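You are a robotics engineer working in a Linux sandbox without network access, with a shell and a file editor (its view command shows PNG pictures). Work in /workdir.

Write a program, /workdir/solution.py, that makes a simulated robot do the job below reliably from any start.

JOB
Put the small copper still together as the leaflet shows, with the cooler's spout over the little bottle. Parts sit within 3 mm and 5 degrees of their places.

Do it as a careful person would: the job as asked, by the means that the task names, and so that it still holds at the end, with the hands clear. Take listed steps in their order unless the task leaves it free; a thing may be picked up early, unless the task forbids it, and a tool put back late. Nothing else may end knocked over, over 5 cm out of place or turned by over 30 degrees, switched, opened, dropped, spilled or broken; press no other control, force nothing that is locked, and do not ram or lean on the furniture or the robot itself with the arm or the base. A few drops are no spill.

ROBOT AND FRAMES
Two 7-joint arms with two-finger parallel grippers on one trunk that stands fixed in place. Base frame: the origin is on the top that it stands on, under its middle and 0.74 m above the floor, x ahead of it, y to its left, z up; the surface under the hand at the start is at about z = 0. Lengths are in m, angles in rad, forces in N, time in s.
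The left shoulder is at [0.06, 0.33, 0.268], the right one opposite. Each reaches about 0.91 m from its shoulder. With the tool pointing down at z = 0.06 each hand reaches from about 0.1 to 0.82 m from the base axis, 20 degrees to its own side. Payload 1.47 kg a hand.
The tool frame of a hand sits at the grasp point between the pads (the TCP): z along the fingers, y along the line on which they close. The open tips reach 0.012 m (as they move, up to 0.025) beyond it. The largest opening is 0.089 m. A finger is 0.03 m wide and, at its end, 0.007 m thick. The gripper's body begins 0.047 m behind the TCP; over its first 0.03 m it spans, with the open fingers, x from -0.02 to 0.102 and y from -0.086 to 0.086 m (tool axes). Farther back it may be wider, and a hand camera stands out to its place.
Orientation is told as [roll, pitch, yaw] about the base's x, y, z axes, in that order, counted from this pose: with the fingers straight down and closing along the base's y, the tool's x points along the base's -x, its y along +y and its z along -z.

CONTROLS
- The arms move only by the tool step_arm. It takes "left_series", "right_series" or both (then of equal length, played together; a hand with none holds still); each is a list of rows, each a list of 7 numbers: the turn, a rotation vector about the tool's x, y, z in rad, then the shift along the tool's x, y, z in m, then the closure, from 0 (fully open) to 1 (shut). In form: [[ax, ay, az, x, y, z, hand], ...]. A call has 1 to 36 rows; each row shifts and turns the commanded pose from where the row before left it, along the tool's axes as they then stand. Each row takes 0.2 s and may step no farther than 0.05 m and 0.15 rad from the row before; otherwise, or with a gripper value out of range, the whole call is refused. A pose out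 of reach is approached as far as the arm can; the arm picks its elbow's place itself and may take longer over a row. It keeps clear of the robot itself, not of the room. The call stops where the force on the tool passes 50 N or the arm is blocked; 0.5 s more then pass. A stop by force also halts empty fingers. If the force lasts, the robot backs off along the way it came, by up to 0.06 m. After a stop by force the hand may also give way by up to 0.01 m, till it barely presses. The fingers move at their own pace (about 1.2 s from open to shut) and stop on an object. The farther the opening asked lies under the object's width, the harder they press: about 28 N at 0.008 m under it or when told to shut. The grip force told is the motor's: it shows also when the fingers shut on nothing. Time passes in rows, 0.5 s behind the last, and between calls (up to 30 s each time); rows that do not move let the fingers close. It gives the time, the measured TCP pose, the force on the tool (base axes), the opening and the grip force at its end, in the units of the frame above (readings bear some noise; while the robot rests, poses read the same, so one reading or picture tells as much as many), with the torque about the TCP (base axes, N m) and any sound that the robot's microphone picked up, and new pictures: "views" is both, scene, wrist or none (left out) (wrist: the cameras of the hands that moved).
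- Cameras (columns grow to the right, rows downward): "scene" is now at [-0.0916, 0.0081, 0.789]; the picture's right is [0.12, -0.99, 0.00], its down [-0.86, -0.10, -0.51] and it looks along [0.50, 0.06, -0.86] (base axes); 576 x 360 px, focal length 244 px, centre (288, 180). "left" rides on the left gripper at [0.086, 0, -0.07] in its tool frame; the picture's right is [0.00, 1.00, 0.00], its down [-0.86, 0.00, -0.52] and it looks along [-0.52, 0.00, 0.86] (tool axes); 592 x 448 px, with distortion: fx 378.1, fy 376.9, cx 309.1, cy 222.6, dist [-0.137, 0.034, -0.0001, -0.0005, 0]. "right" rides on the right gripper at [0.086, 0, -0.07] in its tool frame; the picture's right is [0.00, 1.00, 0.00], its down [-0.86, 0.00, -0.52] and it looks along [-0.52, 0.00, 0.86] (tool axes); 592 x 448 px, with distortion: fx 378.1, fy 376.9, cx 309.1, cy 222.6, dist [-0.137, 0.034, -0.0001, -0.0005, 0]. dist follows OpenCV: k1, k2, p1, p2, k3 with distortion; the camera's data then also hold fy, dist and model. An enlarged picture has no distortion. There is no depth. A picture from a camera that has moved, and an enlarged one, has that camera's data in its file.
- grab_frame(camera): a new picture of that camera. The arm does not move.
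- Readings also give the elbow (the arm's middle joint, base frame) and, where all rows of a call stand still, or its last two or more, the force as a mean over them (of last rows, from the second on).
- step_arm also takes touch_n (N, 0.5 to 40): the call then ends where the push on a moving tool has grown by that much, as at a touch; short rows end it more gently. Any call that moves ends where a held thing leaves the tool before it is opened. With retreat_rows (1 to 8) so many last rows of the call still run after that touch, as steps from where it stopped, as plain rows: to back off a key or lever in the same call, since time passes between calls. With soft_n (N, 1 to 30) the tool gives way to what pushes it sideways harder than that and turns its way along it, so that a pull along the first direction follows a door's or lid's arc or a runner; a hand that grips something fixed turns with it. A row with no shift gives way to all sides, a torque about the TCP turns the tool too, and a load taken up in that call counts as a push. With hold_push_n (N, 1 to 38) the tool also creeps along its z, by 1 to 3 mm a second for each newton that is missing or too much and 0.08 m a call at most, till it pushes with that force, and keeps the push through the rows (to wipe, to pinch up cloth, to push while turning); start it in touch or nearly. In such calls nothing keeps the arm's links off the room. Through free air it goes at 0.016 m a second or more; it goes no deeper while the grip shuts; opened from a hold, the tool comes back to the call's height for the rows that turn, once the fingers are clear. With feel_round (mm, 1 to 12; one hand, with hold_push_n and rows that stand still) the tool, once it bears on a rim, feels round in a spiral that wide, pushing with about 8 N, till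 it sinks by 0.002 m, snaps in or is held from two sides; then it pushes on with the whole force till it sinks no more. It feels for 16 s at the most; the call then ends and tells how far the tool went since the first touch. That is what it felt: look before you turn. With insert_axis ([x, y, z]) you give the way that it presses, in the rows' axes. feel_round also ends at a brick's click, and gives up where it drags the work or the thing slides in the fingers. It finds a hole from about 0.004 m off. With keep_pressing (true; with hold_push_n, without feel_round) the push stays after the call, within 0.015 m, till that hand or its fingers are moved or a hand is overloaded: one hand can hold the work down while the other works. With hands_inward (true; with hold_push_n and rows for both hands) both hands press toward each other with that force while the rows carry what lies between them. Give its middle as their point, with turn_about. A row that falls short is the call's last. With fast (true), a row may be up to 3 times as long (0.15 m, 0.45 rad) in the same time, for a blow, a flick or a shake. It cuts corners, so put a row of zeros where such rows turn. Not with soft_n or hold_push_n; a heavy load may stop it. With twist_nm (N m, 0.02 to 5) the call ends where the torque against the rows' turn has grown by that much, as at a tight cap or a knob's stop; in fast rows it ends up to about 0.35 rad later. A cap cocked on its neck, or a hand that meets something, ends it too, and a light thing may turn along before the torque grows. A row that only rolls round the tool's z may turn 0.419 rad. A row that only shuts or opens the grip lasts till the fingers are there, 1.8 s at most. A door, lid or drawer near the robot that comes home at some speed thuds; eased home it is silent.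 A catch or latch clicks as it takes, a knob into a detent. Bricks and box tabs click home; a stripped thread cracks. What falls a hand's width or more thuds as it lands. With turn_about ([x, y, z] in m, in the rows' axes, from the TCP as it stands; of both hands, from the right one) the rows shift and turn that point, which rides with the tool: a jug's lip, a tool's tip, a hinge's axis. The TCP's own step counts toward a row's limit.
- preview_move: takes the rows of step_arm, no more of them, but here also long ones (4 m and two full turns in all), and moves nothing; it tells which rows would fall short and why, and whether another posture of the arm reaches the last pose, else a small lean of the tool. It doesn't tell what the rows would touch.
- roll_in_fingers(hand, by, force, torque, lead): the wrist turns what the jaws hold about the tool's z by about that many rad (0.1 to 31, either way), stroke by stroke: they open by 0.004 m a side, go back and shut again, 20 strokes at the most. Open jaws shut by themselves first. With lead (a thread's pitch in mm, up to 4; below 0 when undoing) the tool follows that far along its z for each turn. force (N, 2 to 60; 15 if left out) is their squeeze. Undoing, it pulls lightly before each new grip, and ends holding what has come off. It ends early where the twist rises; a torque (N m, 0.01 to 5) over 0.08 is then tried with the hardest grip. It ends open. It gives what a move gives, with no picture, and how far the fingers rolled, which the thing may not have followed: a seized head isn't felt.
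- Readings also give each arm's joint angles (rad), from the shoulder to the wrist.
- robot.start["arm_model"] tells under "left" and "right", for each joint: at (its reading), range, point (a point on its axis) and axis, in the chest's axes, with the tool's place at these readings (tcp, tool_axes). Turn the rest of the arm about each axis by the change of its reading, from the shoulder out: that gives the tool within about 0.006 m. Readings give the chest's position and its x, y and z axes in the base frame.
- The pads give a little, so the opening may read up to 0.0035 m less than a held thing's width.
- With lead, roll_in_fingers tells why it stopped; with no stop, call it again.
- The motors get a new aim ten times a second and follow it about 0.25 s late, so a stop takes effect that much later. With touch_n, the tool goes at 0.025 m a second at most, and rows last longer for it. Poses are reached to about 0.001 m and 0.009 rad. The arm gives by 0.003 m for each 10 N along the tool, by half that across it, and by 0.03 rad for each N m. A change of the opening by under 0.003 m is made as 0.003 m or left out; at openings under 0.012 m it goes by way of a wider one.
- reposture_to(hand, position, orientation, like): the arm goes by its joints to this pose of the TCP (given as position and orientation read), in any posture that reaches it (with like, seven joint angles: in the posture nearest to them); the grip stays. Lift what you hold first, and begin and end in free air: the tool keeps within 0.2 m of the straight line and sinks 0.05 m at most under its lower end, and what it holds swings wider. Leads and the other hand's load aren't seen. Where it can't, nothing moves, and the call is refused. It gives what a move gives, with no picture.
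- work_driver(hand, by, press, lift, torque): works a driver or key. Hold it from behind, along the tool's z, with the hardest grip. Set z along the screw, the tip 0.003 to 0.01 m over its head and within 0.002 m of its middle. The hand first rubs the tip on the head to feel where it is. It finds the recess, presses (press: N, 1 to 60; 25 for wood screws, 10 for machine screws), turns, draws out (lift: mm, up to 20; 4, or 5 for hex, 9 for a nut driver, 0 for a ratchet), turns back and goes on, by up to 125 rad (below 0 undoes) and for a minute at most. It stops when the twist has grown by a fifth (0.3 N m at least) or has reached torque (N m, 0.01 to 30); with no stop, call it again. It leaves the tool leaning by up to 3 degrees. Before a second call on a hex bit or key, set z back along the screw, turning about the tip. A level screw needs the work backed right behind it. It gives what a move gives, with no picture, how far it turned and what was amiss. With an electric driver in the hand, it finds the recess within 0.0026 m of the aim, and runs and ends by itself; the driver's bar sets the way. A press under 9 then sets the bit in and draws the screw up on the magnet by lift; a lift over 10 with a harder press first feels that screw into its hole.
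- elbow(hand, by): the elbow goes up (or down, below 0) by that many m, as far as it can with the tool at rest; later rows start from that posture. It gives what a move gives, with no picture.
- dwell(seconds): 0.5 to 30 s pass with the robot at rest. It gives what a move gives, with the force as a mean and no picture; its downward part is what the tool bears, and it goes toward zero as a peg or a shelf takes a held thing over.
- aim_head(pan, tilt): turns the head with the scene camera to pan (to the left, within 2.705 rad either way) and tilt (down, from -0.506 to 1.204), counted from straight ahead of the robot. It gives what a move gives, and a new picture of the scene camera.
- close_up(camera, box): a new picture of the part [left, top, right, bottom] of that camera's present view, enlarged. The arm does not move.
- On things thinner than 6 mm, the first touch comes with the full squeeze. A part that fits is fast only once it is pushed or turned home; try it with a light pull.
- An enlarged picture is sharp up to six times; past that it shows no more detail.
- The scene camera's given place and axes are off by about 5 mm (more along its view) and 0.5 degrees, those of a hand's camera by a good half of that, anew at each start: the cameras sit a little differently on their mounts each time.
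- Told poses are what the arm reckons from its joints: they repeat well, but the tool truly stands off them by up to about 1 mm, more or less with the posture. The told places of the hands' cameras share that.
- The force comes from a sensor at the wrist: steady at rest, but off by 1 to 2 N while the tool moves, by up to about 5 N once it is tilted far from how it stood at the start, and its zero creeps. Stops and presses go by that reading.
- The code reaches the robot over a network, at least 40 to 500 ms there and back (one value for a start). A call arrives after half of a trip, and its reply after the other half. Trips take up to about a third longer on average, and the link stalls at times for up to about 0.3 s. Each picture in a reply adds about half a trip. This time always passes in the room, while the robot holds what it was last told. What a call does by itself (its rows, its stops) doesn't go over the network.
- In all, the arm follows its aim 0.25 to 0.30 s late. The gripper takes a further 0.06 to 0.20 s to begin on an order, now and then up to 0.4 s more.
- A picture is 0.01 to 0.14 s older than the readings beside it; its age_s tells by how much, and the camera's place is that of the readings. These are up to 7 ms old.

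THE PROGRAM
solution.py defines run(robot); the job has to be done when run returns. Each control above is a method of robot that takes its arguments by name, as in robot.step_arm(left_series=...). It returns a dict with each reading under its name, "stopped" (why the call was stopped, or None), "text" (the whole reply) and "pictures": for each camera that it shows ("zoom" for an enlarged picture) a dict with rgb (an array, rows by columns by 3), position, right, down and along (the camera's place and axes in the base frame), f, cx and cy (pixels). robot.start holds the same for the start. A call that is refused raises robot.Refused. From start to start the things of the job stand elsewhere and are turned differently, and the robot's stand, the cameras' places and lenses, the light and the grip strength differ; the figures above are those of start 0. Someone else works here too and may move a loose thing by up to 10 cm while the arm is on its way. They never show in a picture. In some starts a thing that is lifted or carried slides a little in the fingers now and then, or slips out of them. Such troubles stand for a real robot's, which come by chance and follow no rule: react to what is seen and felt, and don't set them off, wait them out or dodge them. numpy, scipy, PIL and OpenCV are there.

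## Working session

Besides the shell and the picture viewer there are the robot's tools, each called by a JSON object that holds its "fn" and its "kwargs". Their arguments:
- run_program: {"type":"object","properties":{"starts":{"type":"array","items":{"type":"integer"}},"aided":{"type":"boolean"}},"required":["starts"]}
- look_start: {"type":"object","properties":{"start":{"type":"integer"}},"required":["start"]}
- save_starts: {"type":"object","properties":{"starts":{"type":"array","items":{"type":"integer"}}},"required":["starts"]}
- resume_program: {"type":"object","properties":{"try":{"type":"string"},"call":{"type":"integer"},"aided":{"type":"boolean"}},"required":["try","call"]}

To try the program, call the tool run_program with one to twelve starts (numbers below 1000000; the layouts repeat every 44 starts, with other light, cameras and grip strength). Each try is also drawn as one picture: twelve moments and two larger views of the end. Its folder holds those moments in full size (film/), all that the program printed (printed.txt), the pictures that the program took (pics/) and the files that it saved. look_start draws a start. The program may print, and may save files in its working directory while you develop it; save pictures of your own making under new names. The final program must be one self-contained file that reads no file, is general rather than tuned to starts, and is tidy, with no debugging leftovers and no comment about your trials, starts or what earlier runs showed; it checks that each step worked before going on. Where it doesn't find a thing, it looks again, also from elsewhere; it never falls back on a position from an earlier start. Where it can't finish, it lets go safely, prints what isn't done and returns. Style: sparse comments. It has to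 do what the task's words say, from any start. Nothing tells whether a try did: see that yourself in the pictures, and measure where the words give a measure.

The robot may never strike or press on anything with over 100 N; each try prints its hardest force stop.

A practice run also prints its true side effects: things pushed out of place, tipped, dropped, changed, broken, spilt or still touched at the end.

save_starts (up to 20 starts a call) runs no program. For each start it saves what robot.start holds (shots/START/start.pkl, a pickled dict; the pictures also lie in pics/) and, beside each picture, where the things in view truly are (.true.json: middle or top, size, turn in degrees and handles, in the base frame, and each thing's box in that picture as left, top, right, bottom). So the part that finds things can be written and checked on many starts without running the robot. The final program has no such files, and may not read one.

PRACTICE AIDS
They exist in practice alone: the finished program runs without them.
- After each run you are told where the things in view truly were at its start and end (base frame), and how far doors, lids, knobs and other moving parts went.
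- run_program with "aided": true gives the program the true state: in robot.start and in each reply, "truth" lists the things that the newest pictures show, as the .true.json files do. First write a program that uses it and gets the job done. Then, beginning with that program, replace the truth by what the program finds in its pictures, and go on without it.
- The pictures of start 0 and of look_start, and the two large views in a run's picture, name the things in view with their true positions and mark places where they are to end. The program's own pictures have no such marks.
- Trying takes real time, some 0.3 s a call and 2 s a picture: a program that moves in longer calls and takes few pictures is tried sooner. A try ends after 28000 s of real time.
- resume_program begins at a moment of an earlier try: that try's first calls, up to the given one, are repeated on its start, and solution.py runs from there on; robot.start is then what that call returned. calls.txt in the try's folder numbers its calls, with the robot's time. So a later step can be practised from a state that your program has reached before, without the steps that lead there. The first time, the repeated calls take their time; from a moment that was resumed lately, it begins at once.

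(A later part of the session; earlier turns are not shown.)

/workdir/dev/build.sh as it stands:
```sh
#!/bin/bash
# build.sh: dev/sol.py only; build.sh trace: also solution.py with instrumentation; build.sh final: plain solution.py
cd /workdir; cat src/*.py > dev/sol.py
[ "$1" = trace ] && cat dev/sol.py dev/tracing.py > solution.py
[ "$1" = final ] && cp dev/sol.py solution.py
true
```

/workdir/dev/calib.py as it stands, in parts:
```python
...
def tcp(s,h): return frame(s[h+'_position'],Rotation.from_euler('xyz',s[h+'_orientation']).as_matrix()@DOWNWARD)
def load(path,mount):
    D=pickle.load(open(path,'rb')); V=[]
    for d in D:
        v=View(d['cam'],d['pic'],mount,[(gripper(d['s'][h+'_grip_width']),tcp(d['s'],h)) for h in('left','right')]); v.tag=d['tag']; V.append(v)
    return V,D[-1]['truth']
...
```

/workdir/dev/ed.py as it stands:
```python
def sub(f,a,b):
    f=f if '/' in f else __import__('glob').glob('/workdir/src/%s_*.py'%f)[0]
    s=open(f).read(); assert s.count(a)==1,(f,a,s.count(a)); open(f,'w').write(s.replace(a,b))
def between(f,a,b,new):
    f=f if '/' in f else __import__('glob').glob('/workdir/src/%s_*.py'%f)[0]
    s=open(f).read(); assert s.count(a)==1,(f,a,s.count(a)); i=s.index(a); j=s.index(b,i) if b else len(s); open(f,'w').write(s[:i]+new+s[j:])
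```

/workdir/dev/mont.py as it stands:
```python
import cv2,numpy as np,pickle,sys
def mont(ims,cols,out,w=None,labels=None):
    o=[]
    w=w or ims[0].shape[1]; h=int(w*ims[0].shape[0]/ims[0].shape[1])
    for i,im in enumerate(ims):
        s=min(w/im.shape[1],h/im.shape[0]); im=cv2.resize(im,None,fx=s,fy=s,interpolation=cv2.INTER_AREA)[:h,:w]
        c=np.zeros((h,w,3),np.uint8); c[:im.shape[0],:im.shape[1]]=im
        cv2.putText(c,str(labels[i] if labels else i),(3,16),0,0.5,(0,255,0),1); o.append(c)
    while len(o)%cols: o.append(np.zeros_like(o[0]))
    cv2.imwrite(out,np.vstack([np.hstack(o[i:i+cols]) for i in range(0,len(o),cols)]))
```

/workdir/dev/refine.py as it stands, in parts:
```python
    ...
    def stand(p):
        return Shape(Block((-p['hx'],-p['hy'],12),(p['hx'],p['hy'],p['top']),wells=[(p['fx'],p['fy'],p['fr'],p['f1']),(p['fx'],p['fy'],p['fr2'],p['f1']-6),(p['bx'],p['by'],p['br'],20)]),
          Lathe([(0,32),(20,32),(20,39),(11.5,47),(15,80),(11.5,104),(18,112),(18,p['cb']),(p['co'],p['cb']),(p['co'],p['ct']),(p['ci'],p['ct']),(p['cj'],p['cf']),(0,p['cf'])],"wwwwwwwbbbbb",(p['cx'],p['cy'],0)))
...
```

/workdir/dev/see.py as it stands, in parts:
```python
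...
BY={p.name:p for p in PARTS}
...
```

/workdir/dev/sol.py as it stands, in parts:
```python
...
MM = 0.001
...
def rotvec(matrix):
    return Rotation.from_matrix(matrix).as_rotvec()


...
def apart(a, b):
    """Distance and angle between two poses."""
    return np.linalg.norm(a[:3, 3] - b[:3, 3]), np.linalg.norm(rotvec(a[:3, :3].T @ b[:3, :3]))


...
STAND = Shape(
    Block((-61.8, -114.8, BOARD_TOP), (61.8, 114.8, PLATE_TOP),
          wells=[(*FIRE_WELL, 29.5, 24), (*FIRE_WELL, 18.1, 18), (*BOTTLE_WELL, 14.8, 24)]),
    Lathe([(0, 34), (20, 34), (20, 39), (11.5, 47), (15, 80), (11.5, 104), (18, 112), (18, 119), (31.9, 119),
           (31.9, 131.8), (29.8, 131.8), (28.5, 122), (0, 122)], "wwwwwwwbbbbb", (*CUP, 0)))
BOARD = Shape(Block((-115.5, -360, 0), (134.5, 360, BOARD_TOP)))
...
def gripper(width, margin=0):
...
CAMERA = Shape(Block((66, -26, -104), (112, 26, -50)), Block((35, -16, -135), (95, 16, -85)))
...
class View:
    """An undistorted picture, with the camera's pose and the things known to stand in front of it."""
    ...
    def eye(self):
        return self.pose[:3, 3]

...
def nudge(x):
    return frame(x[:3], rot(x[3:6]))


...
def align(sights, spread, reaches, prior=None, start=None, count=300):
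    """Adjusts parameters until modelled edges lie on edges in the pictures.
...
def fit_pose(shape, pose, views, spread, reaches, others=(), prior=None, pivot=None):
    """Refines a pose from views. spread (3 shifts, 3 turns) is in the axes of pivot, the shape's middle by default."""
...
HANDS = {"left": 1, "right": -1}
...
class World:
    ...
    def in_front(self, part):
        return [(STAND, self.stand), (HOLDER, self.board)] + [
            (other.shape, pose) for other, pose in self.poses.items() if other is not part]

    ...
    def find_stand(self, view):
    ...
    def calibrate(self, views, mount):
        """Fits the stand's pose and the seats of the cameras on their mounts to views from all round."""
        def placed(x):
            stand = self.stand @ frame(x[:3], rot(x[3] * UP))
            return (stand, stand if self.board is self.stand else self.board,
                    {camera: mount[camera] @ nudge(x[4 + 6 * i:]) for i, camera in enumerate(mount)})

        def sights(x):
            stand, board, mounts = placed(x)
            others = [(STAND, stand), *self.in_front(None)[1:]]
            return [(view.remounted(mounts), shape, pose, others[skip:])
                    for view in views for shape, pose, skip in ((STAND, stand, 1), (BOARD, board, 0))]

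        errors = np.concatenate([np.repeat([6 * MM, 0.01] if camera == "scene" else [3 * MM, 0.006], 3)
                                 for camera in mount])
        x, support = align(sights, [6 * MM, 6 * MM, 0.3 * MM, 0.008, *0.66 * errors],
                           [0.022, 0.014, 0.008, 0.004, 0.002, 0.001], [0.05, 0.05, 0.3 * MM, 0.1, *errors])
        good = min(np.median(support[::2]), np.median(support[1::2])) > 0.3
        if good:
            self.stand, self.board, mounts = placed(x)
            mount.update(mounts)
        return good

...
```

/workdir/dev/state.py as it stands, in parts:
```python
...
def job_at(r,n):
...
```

```bash
cd /workdir; grep -vE "^ *[0-9]+ +[0-9]+     (go|grip|repost)" runs/022_start27/log.txt | grep -v TOUCH | cut -c1-260 | awk '/PLAN bottle/{exit} {print}' | head -70; cat dev/see.py; cat dev/state.py
```

```text
 105  24 calibrate True 9 (355.9 116.1 0.0) tilt 0.0 to 0 [0. 0. 0.] mm [0. 0. 0.] deg left [4.1 2.3 1.9] mm [ 0. -0.  0.] deg right [-0.2 -0.5  1. ] mm [-0.   0.4 -0.3] deg scene [-1.8 -0.7  3.4] mm [ 0.2 -0.1 -0.1] deg
 111  24 search ['bottle', 'drum', 'boiler', 'column', 'cooler', 'head', 'burner'] views [0, 1, 2, 3, 4, 5, 6, 7, 8]
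 251  24   found bottle (242.8 -91.5 12.0) tilt 0.0 to -71 score 0.73  |err [0.8 0.5 0. ] tilt 0 yaw -72.0
 252  24   found drum (241.3 439.6 12.0) tilt 0.0 to 26 score 1.18  |err [ 0.3  1.6 -0.4] tilt 0 yaw -93.0
 252  24   found boiler (475.4 301.6 12.0) tilt 0.0 to -91 score 0.83  |err [ 1.4  1.6 -0.2] tilt 0 yaw 91.0
 252  24   found column (275.0 287.9 12.0) tilt 0.0 to -91 score 0.90  |err [-0.   0.9  0. ] tilt 0 yaw -47.0
 252  24   found cooler (322.0 -213.2 12.0) tilt 0.0 to 97 score 0.79  |err [2.2 1.2 0.1] tilt 0 yaw -67.0
 252  24   found head (187.3 -28.5 39.6) tilt 116.0 to 162 score 0.86  |err [ 0.7  0.7 -0.6] tilt 115 yaw -58.0
 252  24   found burner (469.9 207.2 12.0) tilt 0.0 to 18 score 0.90  |err [ 0.9  1.2 -0.3] tilt 0 yaw -149.0
 252  24 stock pipe 0.87 | undone 8
 279  24 PLAN burner 27s l w10 c1.9 pick (470 207 64) lean 0 to 18 cam 29 place (360 176 70) lean 0 to -180 cam 30
 286  27   refine #9 burner sup 0.71 0.55 (469.4 207.0 12.0) tilt 0.0 to 15 moved [-0.5 -0.2  0. ] mm [ 0. -0. -0.] deg  |err [ 0.4  1.  -0.3] tilt 0 yaw -149.0
 304  35   gauge #10 burner sup 0.74 in tool [-1.6  0.7  0.9] mm [-0.2  0.1 -0. ] deg  |err [ 0.6  1.2 -0.5] tilt 1 yaw -147.0
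 304  35   seat [0.3 0.5 0. ] mm [0. 0. 0.] deg
 314  38   lower -0.3 [ 0.3 -0.2 -0.3] mm [0.2 0.1 0. ] deg F [ 0.2 -0.5  0.5]
 329  43   refine #12 burner sup 0.68 0.69 (360.9 177.6 18.0) tilt 0.0 to -71 moved [-0.1  1.2  0.3] mm [-0.2 -0.1 -0. ] deg  |err [ 0.9  1.6 -0.3] tilt 0 yaw -147.0
 329  43 PUT burner True misfit 0.56 [0.5 1.6 0. ] mm [ 0. -0.  0.] deg
 330  44 stock STAND 0.56 0.8 pipe 0.86 cool 0.92 bott 0.81 head 0.81 colu 1.11 boil 0.89 drum 1.32 burn 1.17 | undone 7
 338  44 PLAN drum 8s l w58 c1.8 pick (246 442 57) lean 15 to 26 cam 26 place (365 179 69) lean 15 to 30 cam 30
 349  47   refine #15 drum sup 0.77 0.61 (241.0 439.0 12.0) tilt 0.0 to -45 moved [-0.3 -0.6  0. ] mm [-0.  0.  0.] deg  |err [ 0.   1.  -0.4] tilt 0 yaw -93.0
 373  55   gauge #16 drum sup 0.78 in tool [-0.2 -0.4  0.7] mm [-0.1  0.2  0. ] deg  |err [0.8 1.9 0.2] tilt 0 yaw -89.0
 373  55   seat [0.  0.6 0. ] mm [0. 0. 0.] deg
 385  58   lower -0.4 [ 0.6  0.8 -0.4] mm [-0.3  0.1 -0. ] deg F [ 0.5  0.  -0.1]
 402  63   refine #18 drum sup 0.80 0.43 (361.6 177.0 24.0) tilt 0.0 to -131 moved [ 0.5 -0.3  0.4] mm [ 0.3 -0.1  0. ] deg  |err [ 0.6  2.  -0.4] tilt 0 yaw -89.0
 402  63 PUT drum True misfit 0.49 [1.1 0.9 0. ] mm [   0.   -0. -105.] deg
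 404  64 stock STAND 0.57 0.8 pipe 0.85 cool 0.92 bott 0.80 head 0.81 colu 1.12 boil 0.88 drum 1.25 | undone 6
 407  64 PLAN boiler 3s l w53 c0.8 pick (475 302 95) lean 0 to -91 cam 32 place (360 176 153) lean 0 to -180 cam 30
 417  67   refine #21 boiler sup 0.59 0.44 (473.9 301.0 12.0) tilt 0.0 to -92 moved [-1.4 -0.6  0. ] mm [0. 0. 0.] deg  |err [-0.1  1.  -0.2] tilt 0 yaw 91.0
 445  75   gauge #22 boiler sup 0.60 in tool [ 0.3 -0.6 -0.7] mm [ 0.2 -0.1 -0. ] deg  |err [-0.1  1.2  0.5] tilt 1 yaw 90.0
 445  75   seat [0.5 0.4 0. ] mm [0. 0. 0.] deg
 459  78   lower 0.6 [ 0.6 -0.2  0.6] mm [-0.  -0.1  0. ] deg F [ 0.1  0.1 -2.4]
 479  84   refine #24 boiler sup 0.55 0.52 (362.0 176.2 70.0) tilt 0.0 to 39 moved [ 0.4 -0.1 -0.6] mm [0.  0.1 0. ] deg  |err [ 1.   1.2 -0.2] tilt 0 yaw 90.0
 479  84 PUT boiler True misfit 0.53 [1.6 0.1 0. ] mm [-0.  0.  0.] deg
 482  85 stock STAND 0.56 0.8 pipe 0.85 cool 0.91 bott 0.80 head 0.80 colu 1.10 boil 0.96 | undone 5
 495  85 PLAN column 13s l w53 c2.0 pick (280 288 61) lean 15 to 5 cam -175 place (364 179 191) lean 15 to 45 cam -135
 504  88   refine #27 column sup 0.59 0.52 (274.5 288.0 12.0) tilt 0.0 to -90 moved [-0.5  0.1  0. ] mm [0. 0. 0.] deg  |err [-0.5  1.   0. ] tilt 0 yaw -47.0
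 531  96   gauge #28 column sup 0.48 in tool [ 0.1  0.8 -0.8] mm [-0.2 -0.2 -0.1] deg  |err [0.1 1.2 0.7] tilt 0 yaw -7.0
 531  96   seat [ 0.3 -0.1  0. ] mm [0. 0. 0.] deg
 545  99   lower 0.2 [ 0.3 -0.   0.2] mm [ 0.1 -0.  -0.2] deg F [-0.1  0.2  0.3]
 562 104   refine #30 column sup 0.44 0.41 (361.2 176.0 142.0) tilt 0.0 to 88 moved [ 0.1  0.1 -0.2] mm [-0.1  0.   0. ] deg  |err [0.2 1.  0. ] tilt 0 yaw -7.0
 562 104 PUT column True misfit 0.25 [0.7 0.  0. ] mm [-0.   0.  44.8] deg
 564 105 stock STAND 0.56 0.8 pipe 0.85 cool 0.91 bott 0.80 head 0.80 colu 0.79 | undone 4
 581 105 PLAN head 16s l w58 c9.3 pick (169 -21 39) lean 28 to 137 cam -18 place (356 169 200) lean 90 to -120 cam -120
 592 107     ELBOW miss 296 room 60 [-53. 383. 538.] [ 0.8 -0.5  0.9  3.   0.2  0.2  1.1]
 594 108   refine #33 head sup 0.49 0.22 (187.4 -28.9 41.2) tilt 116.1 to 162 moved [ 0.1 -0.4  1.5] mm [-0.1 -0.1  0. ] deg  |err [0.8 0.3 0.9] tilt 115 yaw -58.0
 622 116   gauge #34 head sup 0.59 in tool [-1.6  0.9  1.1] mm [ 0.  -0.4  0.4] deg  |err [ 0.4  0.3 -1.1] tilt 2 yaw 66.0
 622 116   seat [ 0.4 -0.1  0. ] mm [0. 0. 0.] deg
 633 119   lower -1.4 [ 0.2 -0.4 -1.4] mm [-0.  -0.1 -0.1] deg F [ 0.8 -1.3 -0.5]
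 653 125   refine #36 head sup 0.57 0.37 (362.4 177.0 182.3) tilt 0.0 to 151 moved [1.3 1.5 1.4] mm [ 0.   0.1 -0. ] deg  |err [1.4 2.  0.3] tilt 0 yaw 66.0
 653 125 PUT head True misfit 0.72 [2.  0.9 0. ] mm [  -0.    -0.  -105.1] deg
 655 126 stock STAND 0.58 0.8 pipe 0.85 cool 0.91 bott 0.79 head 0.65 | undone 3
import sys,glob; sys.path.insert(0,'dev')
from calib import *
BY={p.name:p for p in PARTS}
np.set_printoptions(precision=1,suppress=True,linewidth=170)
def rundir(r): return r if '/' in r else glob.glob('/workdir/runs/'+r.replace(':','_start')+('' if ':' in r else '_*'))[0]
def views_of(r):
    D=pickle.load(open(rundir(r)+'/views.pkl','rb')); last=D[-1]['mount']
    for d in D:
        pic=dict(d['pic'],rgb=cv2.imdecode(d['pic']['rgb'],1)); s=d['s']
        masks=[(gripper(max(0,round(s[h+'_grip_width'],4)),1),tcp(s,h)) for h in HANDS]+[(CAMERA,tcp(s,h)) for h in HANDS if h!=d['cam']]
        d['view']=View(d['cam'],pic,last,masks); d['tool']=tcp(s,d['cam']) if d['cam']!='scene' else None
    return D
def show(d,crop=True,overlay=True):
    v=d['view']; items={BY[n]:p for n,p in d['poses'].items()}; focus=None
    for f in d['fits']: items[BY[f[1]]]=f[3]; focus=(BY[f[1]],f[3])
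    it=[(p.shape,x) for p,x in items.items()]+([(STAND,d['stand'])] if d['stand'] is not None else [])
    k=2 if crop and focus else 1
    im=draw(v,it if overlay else [],scale=k)
    if crop and focus:
        c=apply(focus[1],focus[0].shape.middle); u=v.project(c)*k; r=int(k*1.35*focus[0].shape.radius*v.f/np.linalg.norm(c-v.eye))
        im=np.pad(im,((2*r,2*r),(2*r,2*r),(0,0)))[int(u[1])+r:int(u[1])+3*r,int(u[0])+r:int(u[0])+3*r]
    return im
if __name__=='__main__':
    D=views_of(sys.argv[1]); a=[x for x in sys.argv[2:] if x[0]!='-']; o=[x for x in sys.argv[2:] if x[0]=='-']
    ims=[show(D[int(n)],'-w' not in o,'-r' not in o) for n in a]; c=min(len(ims),3 if len(ims)!=4 else 2)
    mont(ims,c,'/tmp/a.png',{1:900,2:600,3:460}[c],a)
import sys; sys.path.insert(0,'dev')
from see import *
import time
class Fake:
    class Refused(Exception): pass
    def __init__(s,start): s.start=start
    def preview_move(s,**k): return dict(text='every row is in reach')
def job_at(r,n):
    D=views_of(r); d=D[n]; st=int(r.split(':')[1])%44
    start=pickle.load(open('/workdir/shots/%d/start.pkl'%(st if st<40 else 0),'rb'))
    job=Job(Fake(start)); job.rig.state.update(d['s']); job.rig.mount.update(D[-1]['mount'])
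    w=job.world; w.stand=d['stand']; w.board=d.get('board',d['stand']); w.poses={BY[k]:v for k,v in d['poses'].items()}; w.find_leaflet(D[0]['view'])
    for h,a in job.rig.arms.items():
        if apart(job.rig.tool(h),PARKING[h])[0]<.02: job.rig.state[h+'_joint angles']=a.solve(PARKING[h][None],HOME,10)[0][0]
    return job,D
```

```bash
cd /workdir; for s in 23 13 26 28 29 30 31; do echo == $s; grep -E "ELBOW|REPOST|TRAVEL|STOP|NOTE|STAGING|False|lost|NOT|None|MISFITS|lower (inf|[0-9][0-9])|MOVED" runs/022_start$s/log.txt | grep -v TOUCH | cut -c1-200; done
```

```text
== 23
  83  23     ELBOW miss 21 room 60 [ -36.9 -582.   393.1] [-2.1  1.3  2.5  1.9 -0.8  2.2 -1.4]
 420  73       STOP step_arm stopped in row 5 (left hand): the held thing left the tool
 420  73   TRAVEL FAILED left (309 125 183) lean 0 to -180 cam 30 [-0.5 -0.7  0.8  2.6  0.5  1.1  0.5]
 438  79 PUT boiler False misfit inf lost
 487  93     ELBOW miss 25 room 60 [  35.  -232.1  548. ] [-0.8 -0.3  1.5  1.7  0.2  1.3  0.6]
 801 164     ELBOW miss 130 room 60 [-63.1 158.8 478. ] [-0.7 -0.7  1.8  1.9  0.8  1.2  0.9]
1139 230 MISFITS 0.39 0.10 0.64 0.58 0.57 0.61 0.16 0.19
== 13
  72  18     ELBOW miss 160 room 60 [  47.  -186.   528.1] [-1.1 -0.4  1.9  1.5  0.3  1.3  0.6]
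  92  24     ELBOW miss 21 room 60 [ -61.8 -556.1  418.1] [-2.2  1.2  2.5  1.9 -0.8  2.1 -1.5]
 422  68 PUT drum False misfit inf lost
 850 164     ELBOW miss 40 room 60 [-149.1  169.   406.1] [-0.5 -1.1  1.2  2.4  1.   1.5  0.8]
1324 250 MISFITS 0.31 0.46 0.43 0.29 0.35 0.26 0.18 0.27
== 26
 611 105 PLAN head 36s l w58 c6.7 pick (161 -206 41) lean 24 to 133 cam -173 place (316 262 43) lean 75 to 60 cam -120 STAGING head
 647 114     ELBOW miss 405 room 60 [254.  333.1 494.1] [ 0.1  0.5 -0.5  2.3  0.8  1.7 -3.1]
 997 185     ELBOW miss 36 room 60 [-70.9 131.8 448. ] [-0.8 -0.9  1.8  2.1  0.9  0.9  0.5]
1314 244 MISFITS 0.51 0.46 0.67 0.64 0.98 0.44 0.36 0.69
== 28
 626 105 PLAN head 80s l w58 c9.3 pick (165 55 39) lean 5 to -10 cam 3 place (416 382 53) lean 5 to -100 cam -87 STAGING head
 649 114       STOP step_arm stopped in row 5 (left hand): the held thing left the tool
 649 114   TRAVEL FAILED left (416 382 83) lean 5 to -100 cam -87 [-0.2 -1.1  1.   2.5  0.9  1.6  0.4]
 663 120 PUT head False misfit inf lost
1392 252 MISFITS 0.06 0.45 0.37 0.25 0.22 0.36 0.29 0.16
== 29
 268  28     ELBOW miss 39 room 60 [ -95.8 -151.   448.1] [-0.6 -0.9  1.5  2.2  1.   1.3  0.7]
 662 137     ELBOW miss 31 room 60 [-72. 132. 447.] [-0.8 -0.9  1.8  2.1  0.9  0.9  0.5]
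 940 196 MISFITS 0.58 0.40 0.81 0.41 0.02 0.42 0.16 0.24
== 30
 290  26     ELBOW miss 158 room 60 [-116.1  159.9  437.9] [-0.6 -1.   1.4  2.3  1.   1.3  1.1]
 382  46     ELBOW miss 328 room 60 [ 141.9 -184.1  514.1] [ 0.9  0.4  0.4  2.  -0.2  0.3  2.3]
 737 127     ELBOW miss 52 room 60 [-58.8 134.9 459. ] [-0.8 -0.8  1.9  1.9  1.   0.9 -0.3]
1105 193 MISFITS 0.74 0.14 0.92 0.41 0.16 0.39 0.14 0.27
== 31
 433  74     ELBOW miss 37 room 60 [ 84.9 620.9 323. ] [-1.6  1.5  2.7  1.8 -1.   2.7 -1. ]
 483  79     ELBOW miss 352 room 60 [ 148.  -184.9  513.1] [ 0.9  0.4  0.5  1.9 -0.4  0.7  2.5]
 656 128       STOP step_arm stopped in row 1 (left hand): the held thing left the tool
 656 128   TRAVEL FAILED left (359 74 217) lean 0 to -180 cam -0 [-0.   0.3  0.6  2.1 -0.2  0.8  0.7]
 678 134 PUT column False misfit inf lost
 890 178     ELBOW miss 104 room 60 [-67.9 131.1 449.1] [-0.8 -0.9  1.6  1.9  0.9  1.3  1.6]
1041 196 PLAN bottle 59s l w28 c6.7 pick (196 -225 34) lean 10 to 6 cam -0 place (520 404 34) lean 10 to 96 cam 90 STAGING bottle
1191 226       STOP step_arm stopped in row 5 (left hand): the held thing left the tool
1191 226   TRAVEL FAILED left (303 -47 97) lean 45 to 150 cam 150 [-0.5  0.2  0.8  2.1 -1.   1.2  2.3]
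1215 232 PUT bottle False misfit inf lost
1330 253 PLAN bottle 17s l w28 c5.0 pick (528 450 34) lean 35 to 88 cam 69 place (505 434 34) lean 60 to 135 cam -45 STAGING bottle
1677 349 MISFITS 0.23 0.04 0.32 0.16 0.20 0.26 0.18 0.30
```

```bash
cd /workdir; cat dev/calib.py | head -60; export OMP_NUM_THREADS=1 OPENBLAS_NUM_THREADS=1; cat > dev/cal3.py <<'EOF'
import sys; sys.path.insert(0,'dev')
from state import *
r=sys.argv[1]
job,D=job_at(r,9); w=job.world
def d(m): return '%s mm %s deg'%(m[:3,3]*1e3,np.degrees(rotvec(m[:3,:3])).round(2).tolist())
print([ (i,x['cam'][0]) for i,x in enumerate(D)][:70])
m=job.rig.mount
print({c:d(x) for c,x in m.items()})
for i,x in enumerate(D[:int(sys.argv[2])]):
    v=x['view']
    if i>8 and v.camera!='right': continue
    w.poses={BY[k]:p for k,p in x['poses'].items()} if i>8 else {}
    p,s=fit_pose(STAND,w.stand,[v],np.array([2,2,0.01,0,0,0.0])*MM,[6*MM,3*MM,1*MM],w.in_front(None)[1:])
    pb,sb=fit_pose(BOARD,w.stand,[v],np.array([2,2,0.01,0,0,0.0])*MM,[6*MM,3*MM,1*MM],w.in_front(None))
    print(i,v.camera,(p[:3,3]-w.stand[:3,3])*1e3,'%.2f'%s[0],(pb[:3,3]-w.stand[:3,3])*1e3,'%.2f'%sb[0],'eye',v.eye*1e3)
EOF
python3 dev/cal3.py 022:27 64
```

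```text
import sys,pickle,time,copy; sys.path.insert(0,'dev')
from sol import *
import sol
from mont import mont
def tcp(s,h): return frame(s[h+'_position'],Rotation.from_euler('xyz',s[h+'_orientation']).as_matrix()@DOWNWARD)
def load(path,mount):
    D=pickle.load(open(path,'rb')); V=[]
    for d in D:
        v=View(d['cam'],d['pic'],mount,[(gripper(d['s'][h+'_grip_width']),tcp(d['s'],h)) for h in('left','right')]); v.tag=d['tag']; V.append(v)
    return V,D[-1]['truth']
def draw(v,items,others=(),scale=1):
    im=v.rgb[:,:,::-1].copy()
    if scale!=1: im=cv2.resize(im,None,fx=scale,fy=scale,interpolation=cv2.INTER_CUBIC)
    for sh,pose in items:
        p,_=visible_edges(v,sh,pose,[o for o in list(items)+list(others) if o[0] is not sh],300)
        for u in (v.project(apply(pose,p))+0.5)*scale-0.5: cv2.circle(im,tuple(int(x) for x in u*16),int(12*min(scale,1.5)),(0,255,0),-1,cv2.LINE_AA,4)
    return im
def calib(V,S0,shapes):
    cams=['left','right','scene']
    def sights(x):
        m={c:nudge(x[4+6*i:]) for i,c in enumerate(cams)}
        P=S0@frame(x[:3],rot(UP*x[3])); out=[]
        for v in V:
            w=copy.copy(v); w.mount=m
            for sh in shapes: out.append((w,sh,P,[(o,P) for o in (sol.STAND,sol.HOLDER) if o is not sh]))
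        return out
    sp=np.array([2*MM,2*MM,.3*MM,.005]+([2*MM]*3+[.004]*3)*2+[4*MM]*3+[.007]*3)
    pr=np.array([.05,.05,.3*MM,.1]+([3*MM]*3+[.006]*3)*2+[6*MM]*3+[.01]*3)
    x,s=align(sights,sp,[.012,.006,.003,.0015,.001],pr)
    for i,c in enumerate(cams): V[0].mount[c]=nudge(x[4+6*i:])
    return S0@frame(x[:3],rot(UP*x[3])),x,s
if __name__=='__main__':
    np.set_printoptions(precision=2,suppress=True,linewidth=150)
    for st in (0,19,34):
        mount={c:np.eye(4) for c in('left','right','scene')}
        V,T=load(f'runs/009_start{st}/data.pkl',mount)
        S0=frame(np.array(T['still stand']['centre'])*[1,1,0])
        t=time.time(); P,x,s=calib(V,S0,[STAND,BOARD]); print(st,time.time()-t,s,x[:4]*1e3,'\n',x[4:].reshape(3,6)*1e3)
    mont([draw(V[i],[(STAND,P),(BOARD,P),(HOLDER,P)]) for i in (1,5,7,10,13,16)],3,'/tmp/a.png',592)
[(0, 's'), (1, 'l'), (2, 'l'), (3, 'l'), (4, 'l'), (5, 'r'), (6, 'r'), (7, 'r'), (8, 'r'), (9, 'l'), (10, 'l'), (11, 's'), (12, 'l'), (13, 's'), (14, 's'), (15, 'l'), (16, 'l'), (17, 's'), (18, 'l'), (19, 's'), (20, 's'), (21, 'l'), (22, 'l'), (23, 's'), (24, 'l'), (25, 's'), (26, 's'), (27, 'l'), (28, 'l'), (29, 's'), (30, 'l'), (31, 's'), (32, 's'), (33, 'l'), (34, 'l'), (35, 's'), (36, 'l'), (37, 's'), (38, 's'), (39, 'l'), (40, 'l'), (41, 's'), (42, 'l'), (43, 's'), (44, 's'), (45, 'l'), (46, 'l'), (47, 's'), (48, 'l'), (49, 's'), (50, 's'), (51, 'l'), (52, 'l'), (53, 's'), (54, 'l'), (55, 's'), (56, 's'), (57, 's'), (58, 'l'), (59, 'r'), (60, 'r'), (61, 'r'), (62, 's'), (63, 'r'), (64, 's'), (65, 's'), (66, 's'), (67, 'l'), (68, 'r'), (69, 'l')]
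{'left': '[4.1 2.3 1.9] mm [0.0, -0.02, 0.05] deg', 'right': '[-0.2 -0.5  1. ] mm [-0.0, 0.4, -0.26] deg', 'scene': '[-1.8 -0.7  3.4] mm [0.19, -0.06, -0.1] deg'}
0 scene [-0.8  0.1  0. ] 0.54 [ 0.8 -0.4  0. ] 0.63 eye [-89.6   1.9 785.5]
1 left [-0.2  0.4 -0. ] 0.70 [-0.2 -0.4 -0. ] 0.72 eye [294.2 190.5 507. ]
2 left [0.1 0.3 0. ] 0.74 [0.3 0.5 0. ] 0.71 eye [458.8  91.  449.4]
3 left [-0.1  0.2  0. ] 0.69 [ 0.   0.3 -0. ] 0.70 eye [325.8 -16.1 449.9]
4 left [0.1 0.2 0. ] 0.59 [-0.2  0.3 -0. ] 0.73 eye [198.9 119.  449.4]
5 right [ 0.  0. -0.] 0.00 [-0.2 -0.8  0. ] 0.80 eye [ 300.  -112.2  506.1]
6 right [-0.1 -3.1  0. ] 0.74 [ 0.3 -4.3  0. ] 0.70 eye [461.9 132.5 448.9]
7 right [ 0.  -0.7  0. ] 0.69 [ 0.2 -0.1 -0. ] 0.71 eye [329.1 246.  449.2]
8 right [-2.3 -0.9  0. ] 0.61 [-2.8 -0.3 -0. ] 0.71 eye [196.6 112.1 448.6]
59 right [-2.2 -3.7  0. ] 0.57 [-2.5 -5.5 -0. ] 0.83 eye [ 426.1 -103.2  445.9]
60 right [-3.7 -1.1 -0. ] 0.64 [-5.4  2.2 -0. ] 0.65 eye [154.8  43.2 179.2]
61 right [-3.3 -1.6 -0. ] 0.61 [ 0.  0. -0.] 0.00 eye [197.7  45.  141. ]
63 right [-3.1 -1.3 -0. ] 0.69 [-4.6  1.6 -0. ] 0.66 eye [158.8  43.8 176.6]
```

```bash
cd /workdir; export OMP_NUM_THREADS=1 OPENBLAS_NUM_THREADS=1; cat > dev/cal4.py <<'EOF'
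import sys; sys.path.insert(0,'dev')
from see import *
import time,os
def first_views(r):
    f='/tmp/cal_%s.pkl'%os.path.basename(r)
    if not os.path.exists(f):
        D=pickle.load(open(r+'/views.pkl','rb')); k=next((i for i,d in enumerate(D) if d['poses']),9)
        pickle.dump(D[:k],open(f,'wb'))
    D=pickle.load(open(f,'rb')); mount={c:np.eye(4) for c in('left','right','scene')}
    for d in D:
        pic=dict(d['pic'],rgb=cv2.imdecode(d['pic']['rgb'],1)); s=d['s']
        masks=[(gripper(max(0,round(s[h+'_grip_width'],4)),1),tcp(s,h)) for h in HANDS]+[(CAMERA,tcp(s,h)) for h in HANDS if h!=d['cam']]
        d['view']=View(d['cam'],pic,mount,masks)
    return D,mount
def dd(m): return '%s %s'%(m[:3,3]*1e3,np.degrees(rotvec(m[:3,:3])).round(2).tolist())
if __name__=='__main__':
  runs=sorted(x for p in sys.argv[1].split(',') for x in glob.glob('/workdir/runs/'+p))
  for r in runs:
    if not os.path.exists(r+'/views.pkl'): continue
    D,mount=first_views(r); V=[d['view'] for d in D]; w=World(); w.find_stand(V[0]); t=time.time()
    if len(sys.argv)>2:
        rnd=np.random.default_rng(int(sys.argv[2]))
        for c in mount: mount[c]=nudge(rnd.normal(size=6)*np.repeat([2*MM,.004],3))
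    ok=w.calibrate(V,mount); t=time.time()-t; res=[]
    for v in V:
        p,s=fit_pose(STAND,w.stand,[v],np.array([2,2,0,0,0,0.0])*MM,[6*MM,3*MM,1*MM],w.in_front(None)[1:])
        res.append(apart(p,w.stand)[0]*1e3*(s[0]>.3))
    tr=D[-1]['truth'].get('still stand')
    print(os.path.basename(r),ok,'%.0fs'%t,'err',(w.stand[:2,3]-tr['centre'][:2])*1e3 if tr else '', 'res',np.array(res),'BAD' if max(res)>1.3 else '','|',dd(mount['left']),dd(mount['right']),flush=True)
EOF
(python3 dev/cal4.py '016_*,017_*,018_*,019_*' > /tmp/c1.txt 2>&1 &  python3 dev/cal4.py '02*' > /tmp/c2.txt 2>&1; wait); cat /tmp/c1.txt /tmp/c2.txt | cut -c1-190
```

```text
016_start0 True 2s err [ 0.1 -0.5] res [0.1 0.2 0.4 0.3 0.6 0.4 0.8 0.1 1. ]  | [-3.   0.6 -5.1] [-0.14, 0.05, 0.19] [-2.6 -0.8  3.4] [-0.2, 0.09, -0.03]
016_start1 True 1s err [-0.1 -0.2] res [0.6 0.8 0.3 0.2 0.8 0.  0.5 0.1 0.3]  | [-1.4 -1.   1.6] [-0.06, -0.16, 0.29] [-0.2  1.4 -1.8] [-0.09, -0.13, 0.17]
016_start2 True 1s err [ 0.4 -0.3] res [0.1 0.5 0.5 0.4 0.2 0.2 0.1 0.6 0.4]  | [-2.7  2.4  1.4] [-0.22, -0.07, 0.03] [ 1.7 -0.5 -1. ] [-0.1, -0.22, -0.27]
016_start25 True 1s err [ 0.2 -1.2] res [1.3 0.7 0.8 0.5 0.7 0.8 0.5 0.9 1. ]  | [-1.6  2.5  7.5] [-0.26, -0.1, 0.14] [-2.8  0.5 -5.9] [-0.04, 0.2, 0.1]
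016_start34 True 1s err [-0.1 -0.1] res [0.3 0.6 0.4 0.6 0.9 0.4 0.8 0.6 0.6]  | [-1.3 -0.5  1.4] [-0.22, -0.12, 0.31] [-0.1  0.4 -8. ] [-0.34, 0.16, -0.03]
016_start38 True 1s err [-0.3 -0. ] res [0.  0.1 0.4 0.4 0.6 0.2 0.7 0.3 0.4]  | [-0.2 -1.6 -2.2] [-0.02, 0.03, 0.17] [-2.  -1.   3.4] [0.04, -0.14, 0.25]
016_start5 True 1s err [-0.9  0.1] res [0.5 0.7 0.6 0.5 0.5 0.3 0.8 0.4 0.9]  | [ 3.7 -0.6  3.8] [-0.11, 0.14, 0.04] [-2.5  0.7  4. ] [-0.16, 0.29, -0.08]
016_start8 True 1s err [-0.4 -0.1] res [0.3 0.7 0.4 0.6 0.9 0.4 0.5 0.8 0.4]  | [-0.3  0.8 -4.7] [-0.26, 0.04, -0.14] [ 0.5 -0.6 -3.8] [0.06, 0.07, -0.07]
017_start1 True 1s err [-0.1 -0.2] res [0.7 0.7 0.3 0.2 0.8 0.  0.5 0.2 0.2]  | [-1.4 -1.   1.6] [-0.06, -0.16, 0.28] [-0.2  1.3 -1.9] [-0.09, -0.13, 0.17]
017_start10 True 1s err [-0.8  0.7] res [0.1 0.4 0.1 0.2 0.2 0.  0.1 0.1 0.4]  | [1.3 0.2 2.3] [-0.05, -0.15, 0.0] [0.5 1.4 5.7] [-0.01, 0.41, -0.08]
017_start15 True 1s err [-0.7  0.5] res [0.1 0.3 0.7 0.3 0.4 0.5 0.4 0.3 0.4]  | [-1.9 -3.2  4. ] [-0.33, -0.01, -0.25] [-2.6 -0.3 -3.7] [-0.07, -0.06, -0.48]
017_start2 True 1s err [ 0.4 -0.3] res [0.4 0.6 0.5 0.4 0.3 0.1 0.1 0.5 0.4]  | [-2.7  2.5  1.5] [-0.21, -0.07, 0.02] [ 1.6 -0.4 -0.9] [-0.09, -0.2, -0.28]
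017_start25 True 1s err [ 0.4 -1.2] res [1.1 0.5 0.8 0.5 0.7 1.1 0.4 1.  1.2]  | [-1.6  2.4  7.4] [-0.25, -0.1, 0.16] [-2.1  0.8 -6. ] [0.0, 0.14, 0.11]
017_start38 True 1s err [-0.2 -0.1] res [0.3 0.2 0.6 0.3 0.6 0.1 0.8 0.3 0.5]  | [-0.6 -1.4 -2.2] [-0.0, 0.06, 0.15] [-1.9 -0.8  3.5] [0.03, -0.14, 0.21]
017_start4 True 1s err [-0.4 -0.9] res [0.5 0.3 0.3 0.2 0.2 0.1 0.3 0.1 0.3]  | [1.  1.2 0.8] [-0.29, -0.06, -0.09] [-1.1 -3.8 -1.3] [-0.29, -0.08, 0.17]
017_start5 True 1s err [-1.  0.] res [0.4 0.3 0.6 0.4 0.6 0.4 0.5 0.5 0.6]  | [ 3.8 -0.8  3.9] [-0.13, 0.12, 0.08] [-2.3  0.7  4. ] [-0.14, 0.28, -0.09]
018_start1 True 1s err [-0.  -0.2] res [0.4 0.8 0.2 0.1 0.7 0.1 0.5 0.2 0.3]  | [-1.4 -1.   1.6] [-0.06, -0.16, 0.29] [-0.2  1.4 -1.8] [-0.08, -0.13, 0.17]
018_start10 True 1s err [-0.8  0.7] res [0.5 0.4 0.1 0.2 0.2 0.  0.1 0.1 0.3]  | [1.3 0.2 2.2] [-0.05, -0.15, 0.01] [0.4 1.5 5.7] [0.0, 0.42, -0.07]
018_start11 True 2s err [0.1 0. ] res [0.4 0.2 0.4 0.2 0.6 0.1 0.6 0.4 0.7]  | [-3.3 -2.9 -6. ] [-0.08, -0.1, 0.05] [-0.1  1.3 -1.3] [0.07, -0.22, -0.12]
018_start15 True 1s err [-0.7  0.5] res [0.2 0.3 0.5 0.1 0.6 0.5 0.4 0.1 0.7]  | [-2.1 -3.2  3.9] [-0.33, -0.0, -0.24] [-2.9 -0.4 -3.5] [-0.07, -0.03, -0.51]
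018_start16 True 1s err [ 0.5 -0.2] res [0.1 0.1 0.4 0.1 0.2 0.  0.1 0.1 0.3]  | [ 1.2 -1.  -4.7] [-0.23, 0.08, -0.14] [-2.1 -0.6  1.5] [-0.41, 0.03, -0.23]
018_start18 True 1s err [-0.6  0.3] res [0.2 0.1 0.8 0.2 0.9 0.  0.7 0.5 1.1]  | [ 0.1  2.4 -4.5] [0.08, 0.03, 0.05] [0.4 3.1 1.4] [-0.23, 0.09, 0.07]
018_start19 True 1s err [ 0.2 -0.2] res [0.4 0.7 0.6 0.3 0.5 0.2 0.5 0.6 0.4]  | [-1.9 -1.3 -6.2] [0.08, 0.17, -0.3] [ 2.1  1.3 -1. ] [-0.03, 0.13, -0.06]
018_start2 True 1s err [ 0.4 -0.3] res [0.7 0.5 0.5 0.5 0.2 0.1 0.1 0.4 0.4]  | [-2.7  2.5  1.4] [-0.21, -0.07, 0.03] [ 1.6 -0.3 -0.9] [-0.08, -0.21, -0.27]
020_start1 True 2s err [-0.  -0.2] res [0.4 0.8 0.4 0.4 0.9 0.2 0.6 0.2 0.5]  | [-1.3 -0.8  1.7] [-0.05, -0.17, 0.31] [-0.2  1.5 -1.9] [-0.07, -0.12, 0.19]
020_start10 True 2s err [-0.9  0.7] res [0.5 0.3 0.3 0.3 0.3 0.1 0.1 0.2 0.3]  | [1.1 0.3 2.2] [-0.04, -0.13, 0.03] [0.5 1.2 5.7] [0.01, 0.41, -0.06]
020_start12 True 2s err [ 0.8 -0.6] res [0.1 0.6 0.2 0.2 0.7 0.  0.6 0.4 0.6]  | [-3.3 -0.  -3.4] [0.02, 0.18, -0.1] [ 0.9  1.5 -3.1] [-0.16, -0.17, 0.21]
020_start21 True 1s err [ 0.6 -0.7] res [0.1 0.3 1.3 0.4 1.1 0.4 0.2 0.5 0.6]  | [-2.  -0.1 -4.4] [-0.11, 0.11, 0.09] [-1.1 -0.8  0.6] [0.08, -0.1, -0.14]
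020_start24 True 2s err [0.7 0.5] res [0.2 0.3 0.3 0.1 0.2 0.  0.1 0.3 0.6]  | [ 0.3 -1.7 -5.2] [0.23, 0.17, -0.06] [-0.3 -1.  -0.9] [-0.19, 0.09, -0.02]
020_start3 True 1s err [ 0.6 -0.3] res [0.6 1.2 0.5 0.3 0.7 0.4 0.4 0.2 0.4]  | [-0.6 -0.2  2.6] [-0.07, -0.3, 0.29] [ 0.1 -1.8  1.2] [-0.26, 0.03, -0.09]
020_start39 True 1s err [ 1.2 -0.7] res [0.2 0.2 0.7 0.4 0.3 0.  0.1 0.3 0.5]  | [-0.2 -3.2  1.7] [-0.3, 0.04, -0.06] [-1.  -0.9 -0.3] [-0.22, -0.21, -0.02]
020_start6 True 1s err [ 0.1 -0.4] res [0.7 0.2 0.2 0.5 0.5 5.3 0.2 0.3 0. ] BAD | [4.2 0.1 1.6] [-0.21, -0.05, 0.1] [ 1.9 -0.9 -0. ] [-0.15, 0.03, -0.06]
021_start13 True 1s err [-1.2  0.4] res [0.4 0.1 0.8 0.3 1.  0.  0.3 0.3 0.7]  | [ 0.6  0.1 -4. ] [-0.27, 0.05, -0.03] [-2.1  1.8 -3.2] [-0.02, 0.06, 0.18]
021_start14 True 1s err [ 0.1 -0.4] res [0.6 0.5 0.3 0.2 0.3 0.3 0.3 0.2 0.3]  | [0.1 0.  3.5] [-0.03, -0.07, -0.13] [-3.   0.7 -5.1] [0.16, 0.28, -0.08]
021_start17 True 1s err [0.8 0.7] res [0.5 0.9 0.7 0.5 0.3 0.3 0.5 0.4 0.5]  | [ 1.8 -0.3  1.7] [0.19, -0.21, -0.28] [-0.5 -4.5 -6.5] [-0.17, 0.01, 0.07]
021_start20 True 1s err [0.6 0.6] res [0.2 0.2 0.4 0.1 0.6 0.2 1.3 0.4 1.5] BAD | [1.7 0.2 2.6] [0.02, 0.31, 0.09] [ 0.2 -0.3  4.8] [-0.13, -0.03, 0.12]
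021_start22 True 1s err [-0.4 -0.4] res [0.  0.6 0.2 0.3 0.7 0.3 0.2 0.3 0.4]  | [-0.9  0.4 -2.7] [-0.14, -0.07, 0.11] [ 0.5 -0.6 -4.7] [0.2, 0.12, 0.13]
021_start23 True 1s err [-0.3 -0.3] res [0.4 0.2 0.3 0.2 0.2 0.2 0.3 0.1 0.5]  | [ 1.7 -1.3 -6. ] [0.03, 0.05, -0.24] [ 1.5  0.6 -8.3] [0.14, -0.23, -0.28]
021_start7 True 1s err [ 0.1 -1.1] res [0.1 0.2 3.  0.5 2.9 5.4 0.1 0.3 0.3] BAD | [-3.  -2.9  2. ] [-0.11, -0.28, 0.0] [-2.8  1.4 -6.8] [-0.01, -0.06, 0.06]
021_start9 True 1s err [ 0.2 -0.4] res [0.4 0.2 0.5 0.4 0.5 0.2 1.  0.4 1. ]  | [1.4 0.9 3.5] [-0.16, 0.14, 0.07] [ 4.4  2.1 -0.6] [0.04, -0.12, 0.09]
022_start13 True 1s err [-1.   0.5] res [0.6 0.1 0.7 0.4 0.9 0.  0.3 0.4 0.9]  | [ 0.6  0.2 -3.8] [-0.25, 0.03, -0.02] [-2.2  2.1 -2.9] [0.01, 0.08, 0.2]
022_start23 True 1s err [-0.3 -0.3] res [0.5 0.4 0.2 0.  0.1 0.1 0.5 0.1 0.5]  | [ 2.  -1.5 -6. ] [0.01, 0.04, -0.22] [ 1.8  0.8 -8.3] [0.15, -0.26, -0.24]
022_start26 True 1s err [-0.2  1.1] res [0.  0.2 0.3 0.4 0.7 0.2 0.9 0.6 0.7]  | [ 2.6 -2.7  0.1] [0.13, -0.1, 0.29] [ 1.1  1.7 -0.2] [0.13, -0.35, 0.14]
022_start27 True 1s err [0.9 1.1] res [0.8 0.4 0.3 0.2 0.3 0.  3.1 0.7 2.5] BAD | [4.2 2.3 1.9] [0.0, -0.02, 0.05] [-0.2 -0.6  1.1] [-0.01, 0.41, -0.26]
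022_start28 True 1s err [ 0.1 -0.2] res [0.6 0.2 0.1 0.3 0.3 0.  0.4 0.3 0.1]  | [-1.  -3.1 -5.1] [-0.41, -0.31, 0.07] [-0.5  0.5 -4.3] [-0.16, 0.28, -0.11]
022_start29 True 1s err [ 1.3 -0.1] res [0.2 0.2 0.7 0.6 1.  0.2 0.7 0.2 0.8]  | [-5.   0.4 -0.1] [-0.08, 0.35, -0.45] [ 1.4  2.1 -3.9] [-0.02, 0.13, 0.03]
022_start30 True 1s err [0.8 1.3] res [0.3 0.3 0.9 0.3 0.6 0.3 0.4 0.2 0.4]  | [-0.5 -2.6  1.7] [0.06, -0.13, -0.2] [ 3.7 -0.   0.6] [-0.37, 0.14, -0.21]
022_start31 True 1s err [-0.3 -0.8] res [0.1 0.6 0.2 0.2 0.  0.3 0.3 0.1 0.2]  | [-0.7 -2.9  2.5] [-0.45, 0.13, 0.27] [ 0.2 -0.6 -4.6] [-0.11, -0.06, 0.31]
```

```bash
cd /workdir; export OMP_NUM_THREADS=1 OPENBLAS_NUM_THREADS=1; 
(python3 dev/cal4.py '016_*,018_*,02*' 1 > /tmp/c1.txt 2>&1 &  python3 dev/cal4.py '016_*,018_*,02*' 2 > /tmp/c2.txt 2>&1; wait); grep -c BAD /tmp/c1.txt /tmp/c2.txt
python3 - <<'EOF'
import sys; sys.path.insert(0,'dev')
from ed import *
sub('g','''        errors = np.concatenate([np.repeat([6 * MM, 0.01] if camera == "scene" else [3 * MM, 0.006], 3)
                                 for camera in mount])
        x, support = align(sights, [6 * MM, 6 * MM, 0.3 * MM, 0.008, *0.66 * errors],
                           [0.022, 0.014, 0.008, 0.004, 0.002, 0.001], [0.05, 0.05, 0.3 * MM, 0.1, *errors])
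''','''        errors = np.concatenate([np.multiply([3 * MM, 3 * MM, 5 * MM, 0.005, 0.005, 0.005], 1 + (camera == "scene"))
                                 for camera in mount])
        spread, prior = np.array([6 * MM, 6 * MM, 0.3 * MM, 0.008, *0.66 * errors]), [0.05, 0.05, 0.3 * MM, 0.1, *errors]
        x, support = align(sights, spread, [0.022, 0.014, 0.008, 0.004], prior)
        for alone in np.tile(np.eye(4)[1:], (2, 1)):
            x, support = align(sights, spread * np.repeat(alone + 0.01, [4, 6, 6, 6]), [0.012, 0.006, 0.003], prior, x)
        x, support = align(sights, spread, [0.002, 0.001], prior, x) if 0 else align(sights, spread, [0.0014, 0.001], prior, x)
''')
EOF
bash dev/build.sh
(python3 dev/cal4.py '016_*,018_*,02*' 1 > /tmp/c3.txt 2>&1 &  python3 dev/cal4.py '016_*,018_*,02*' 2 > /tmp/c4.txt 2>&1; wait); grep -c BAD /tmp/c3.txt /tmp/c4.txt; grep BAD /tmp/c3.txt /tmp/c4.txt | cut -c1-120
```

```text
/tmp/c1.txt:5
/tmp/c2.txt:5
/tmp/c3.txt:4
/tmp/c4.txt:5
/tmp/c3.txt:020_start6 True 4s err [ 0.1 -0.4] res [0.7 0.3 0.2 0.5 0.5 5.2 0.2 0.3 0.1] BAD | [4.1 0.1 1.7] [-0.22, -0.
/tmp/c3.txt:021_start20 True 4s err [0.5 0.6] res [0.3 0.2 0.5 0.1 0.6 0.3 1.4 0.5 1.2] BAD | [1.7 0.2 2.7] [0.01, 0.3, 
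/tmp/c3.txt:021_start7 True 4s err [ 0.1 -1.1] res [0.1 0.2 3.  0.5 2.9 5.4 0.1 0.4 0.3] BAD | [-3.1 -3.   2. ] [-0.13, 
/tmp/c3.txt:022_start27 True 4s err [0.9 1.1] res [0.8 0.4 0.3 0.2 0.2 0.  3.1 0.7 2.5] BAD | [4.1 2.2 1.9] [-0.01, -0.0
/tmp/c4.txt:020_start21 True 6s err [ 0.6 -0.7] res [0.1 0.3 1.3 0.3 1.2 0.4 0.2 0.5 0.6] BAD | [-2.2 -0.4 -4.4] [-0.14,
/tmp/c4.txt:020_start6 True 6s err [ 0.1 -0.4] res [0.7 0.3 0.3 0.4 0.4 5.2 0.2 0.3 0.1] BAD | [ 4.  -0.2  1.7] [-0.25, 
/tmp/c4.txt:021_start20 True 5s err [0.5 0.6] res [0.2 0.3 0.5 0.1 0.6 0.3 1.3 0.5 1.2] BAD | [ 1.7 -0.   2.6] [-0.02, 0
/tmp/c4.txt:021_start7 True 4s err [ 0.1 -1.1] res [0.1 0.2 3.  0.4 3.  5.4 0.1 0.4 0.3] BAD | [-3.2 -3.3  2. ] [-0.17, 
/tmp/c4.txt:022_start27 True 7s err [0.9 1.1] res [0.8 0.5 0.3 0.2 0.2 0.  3.  0.7 2.6] BAD | [4.  2.1 1.9] [-0.03, -0.0
```

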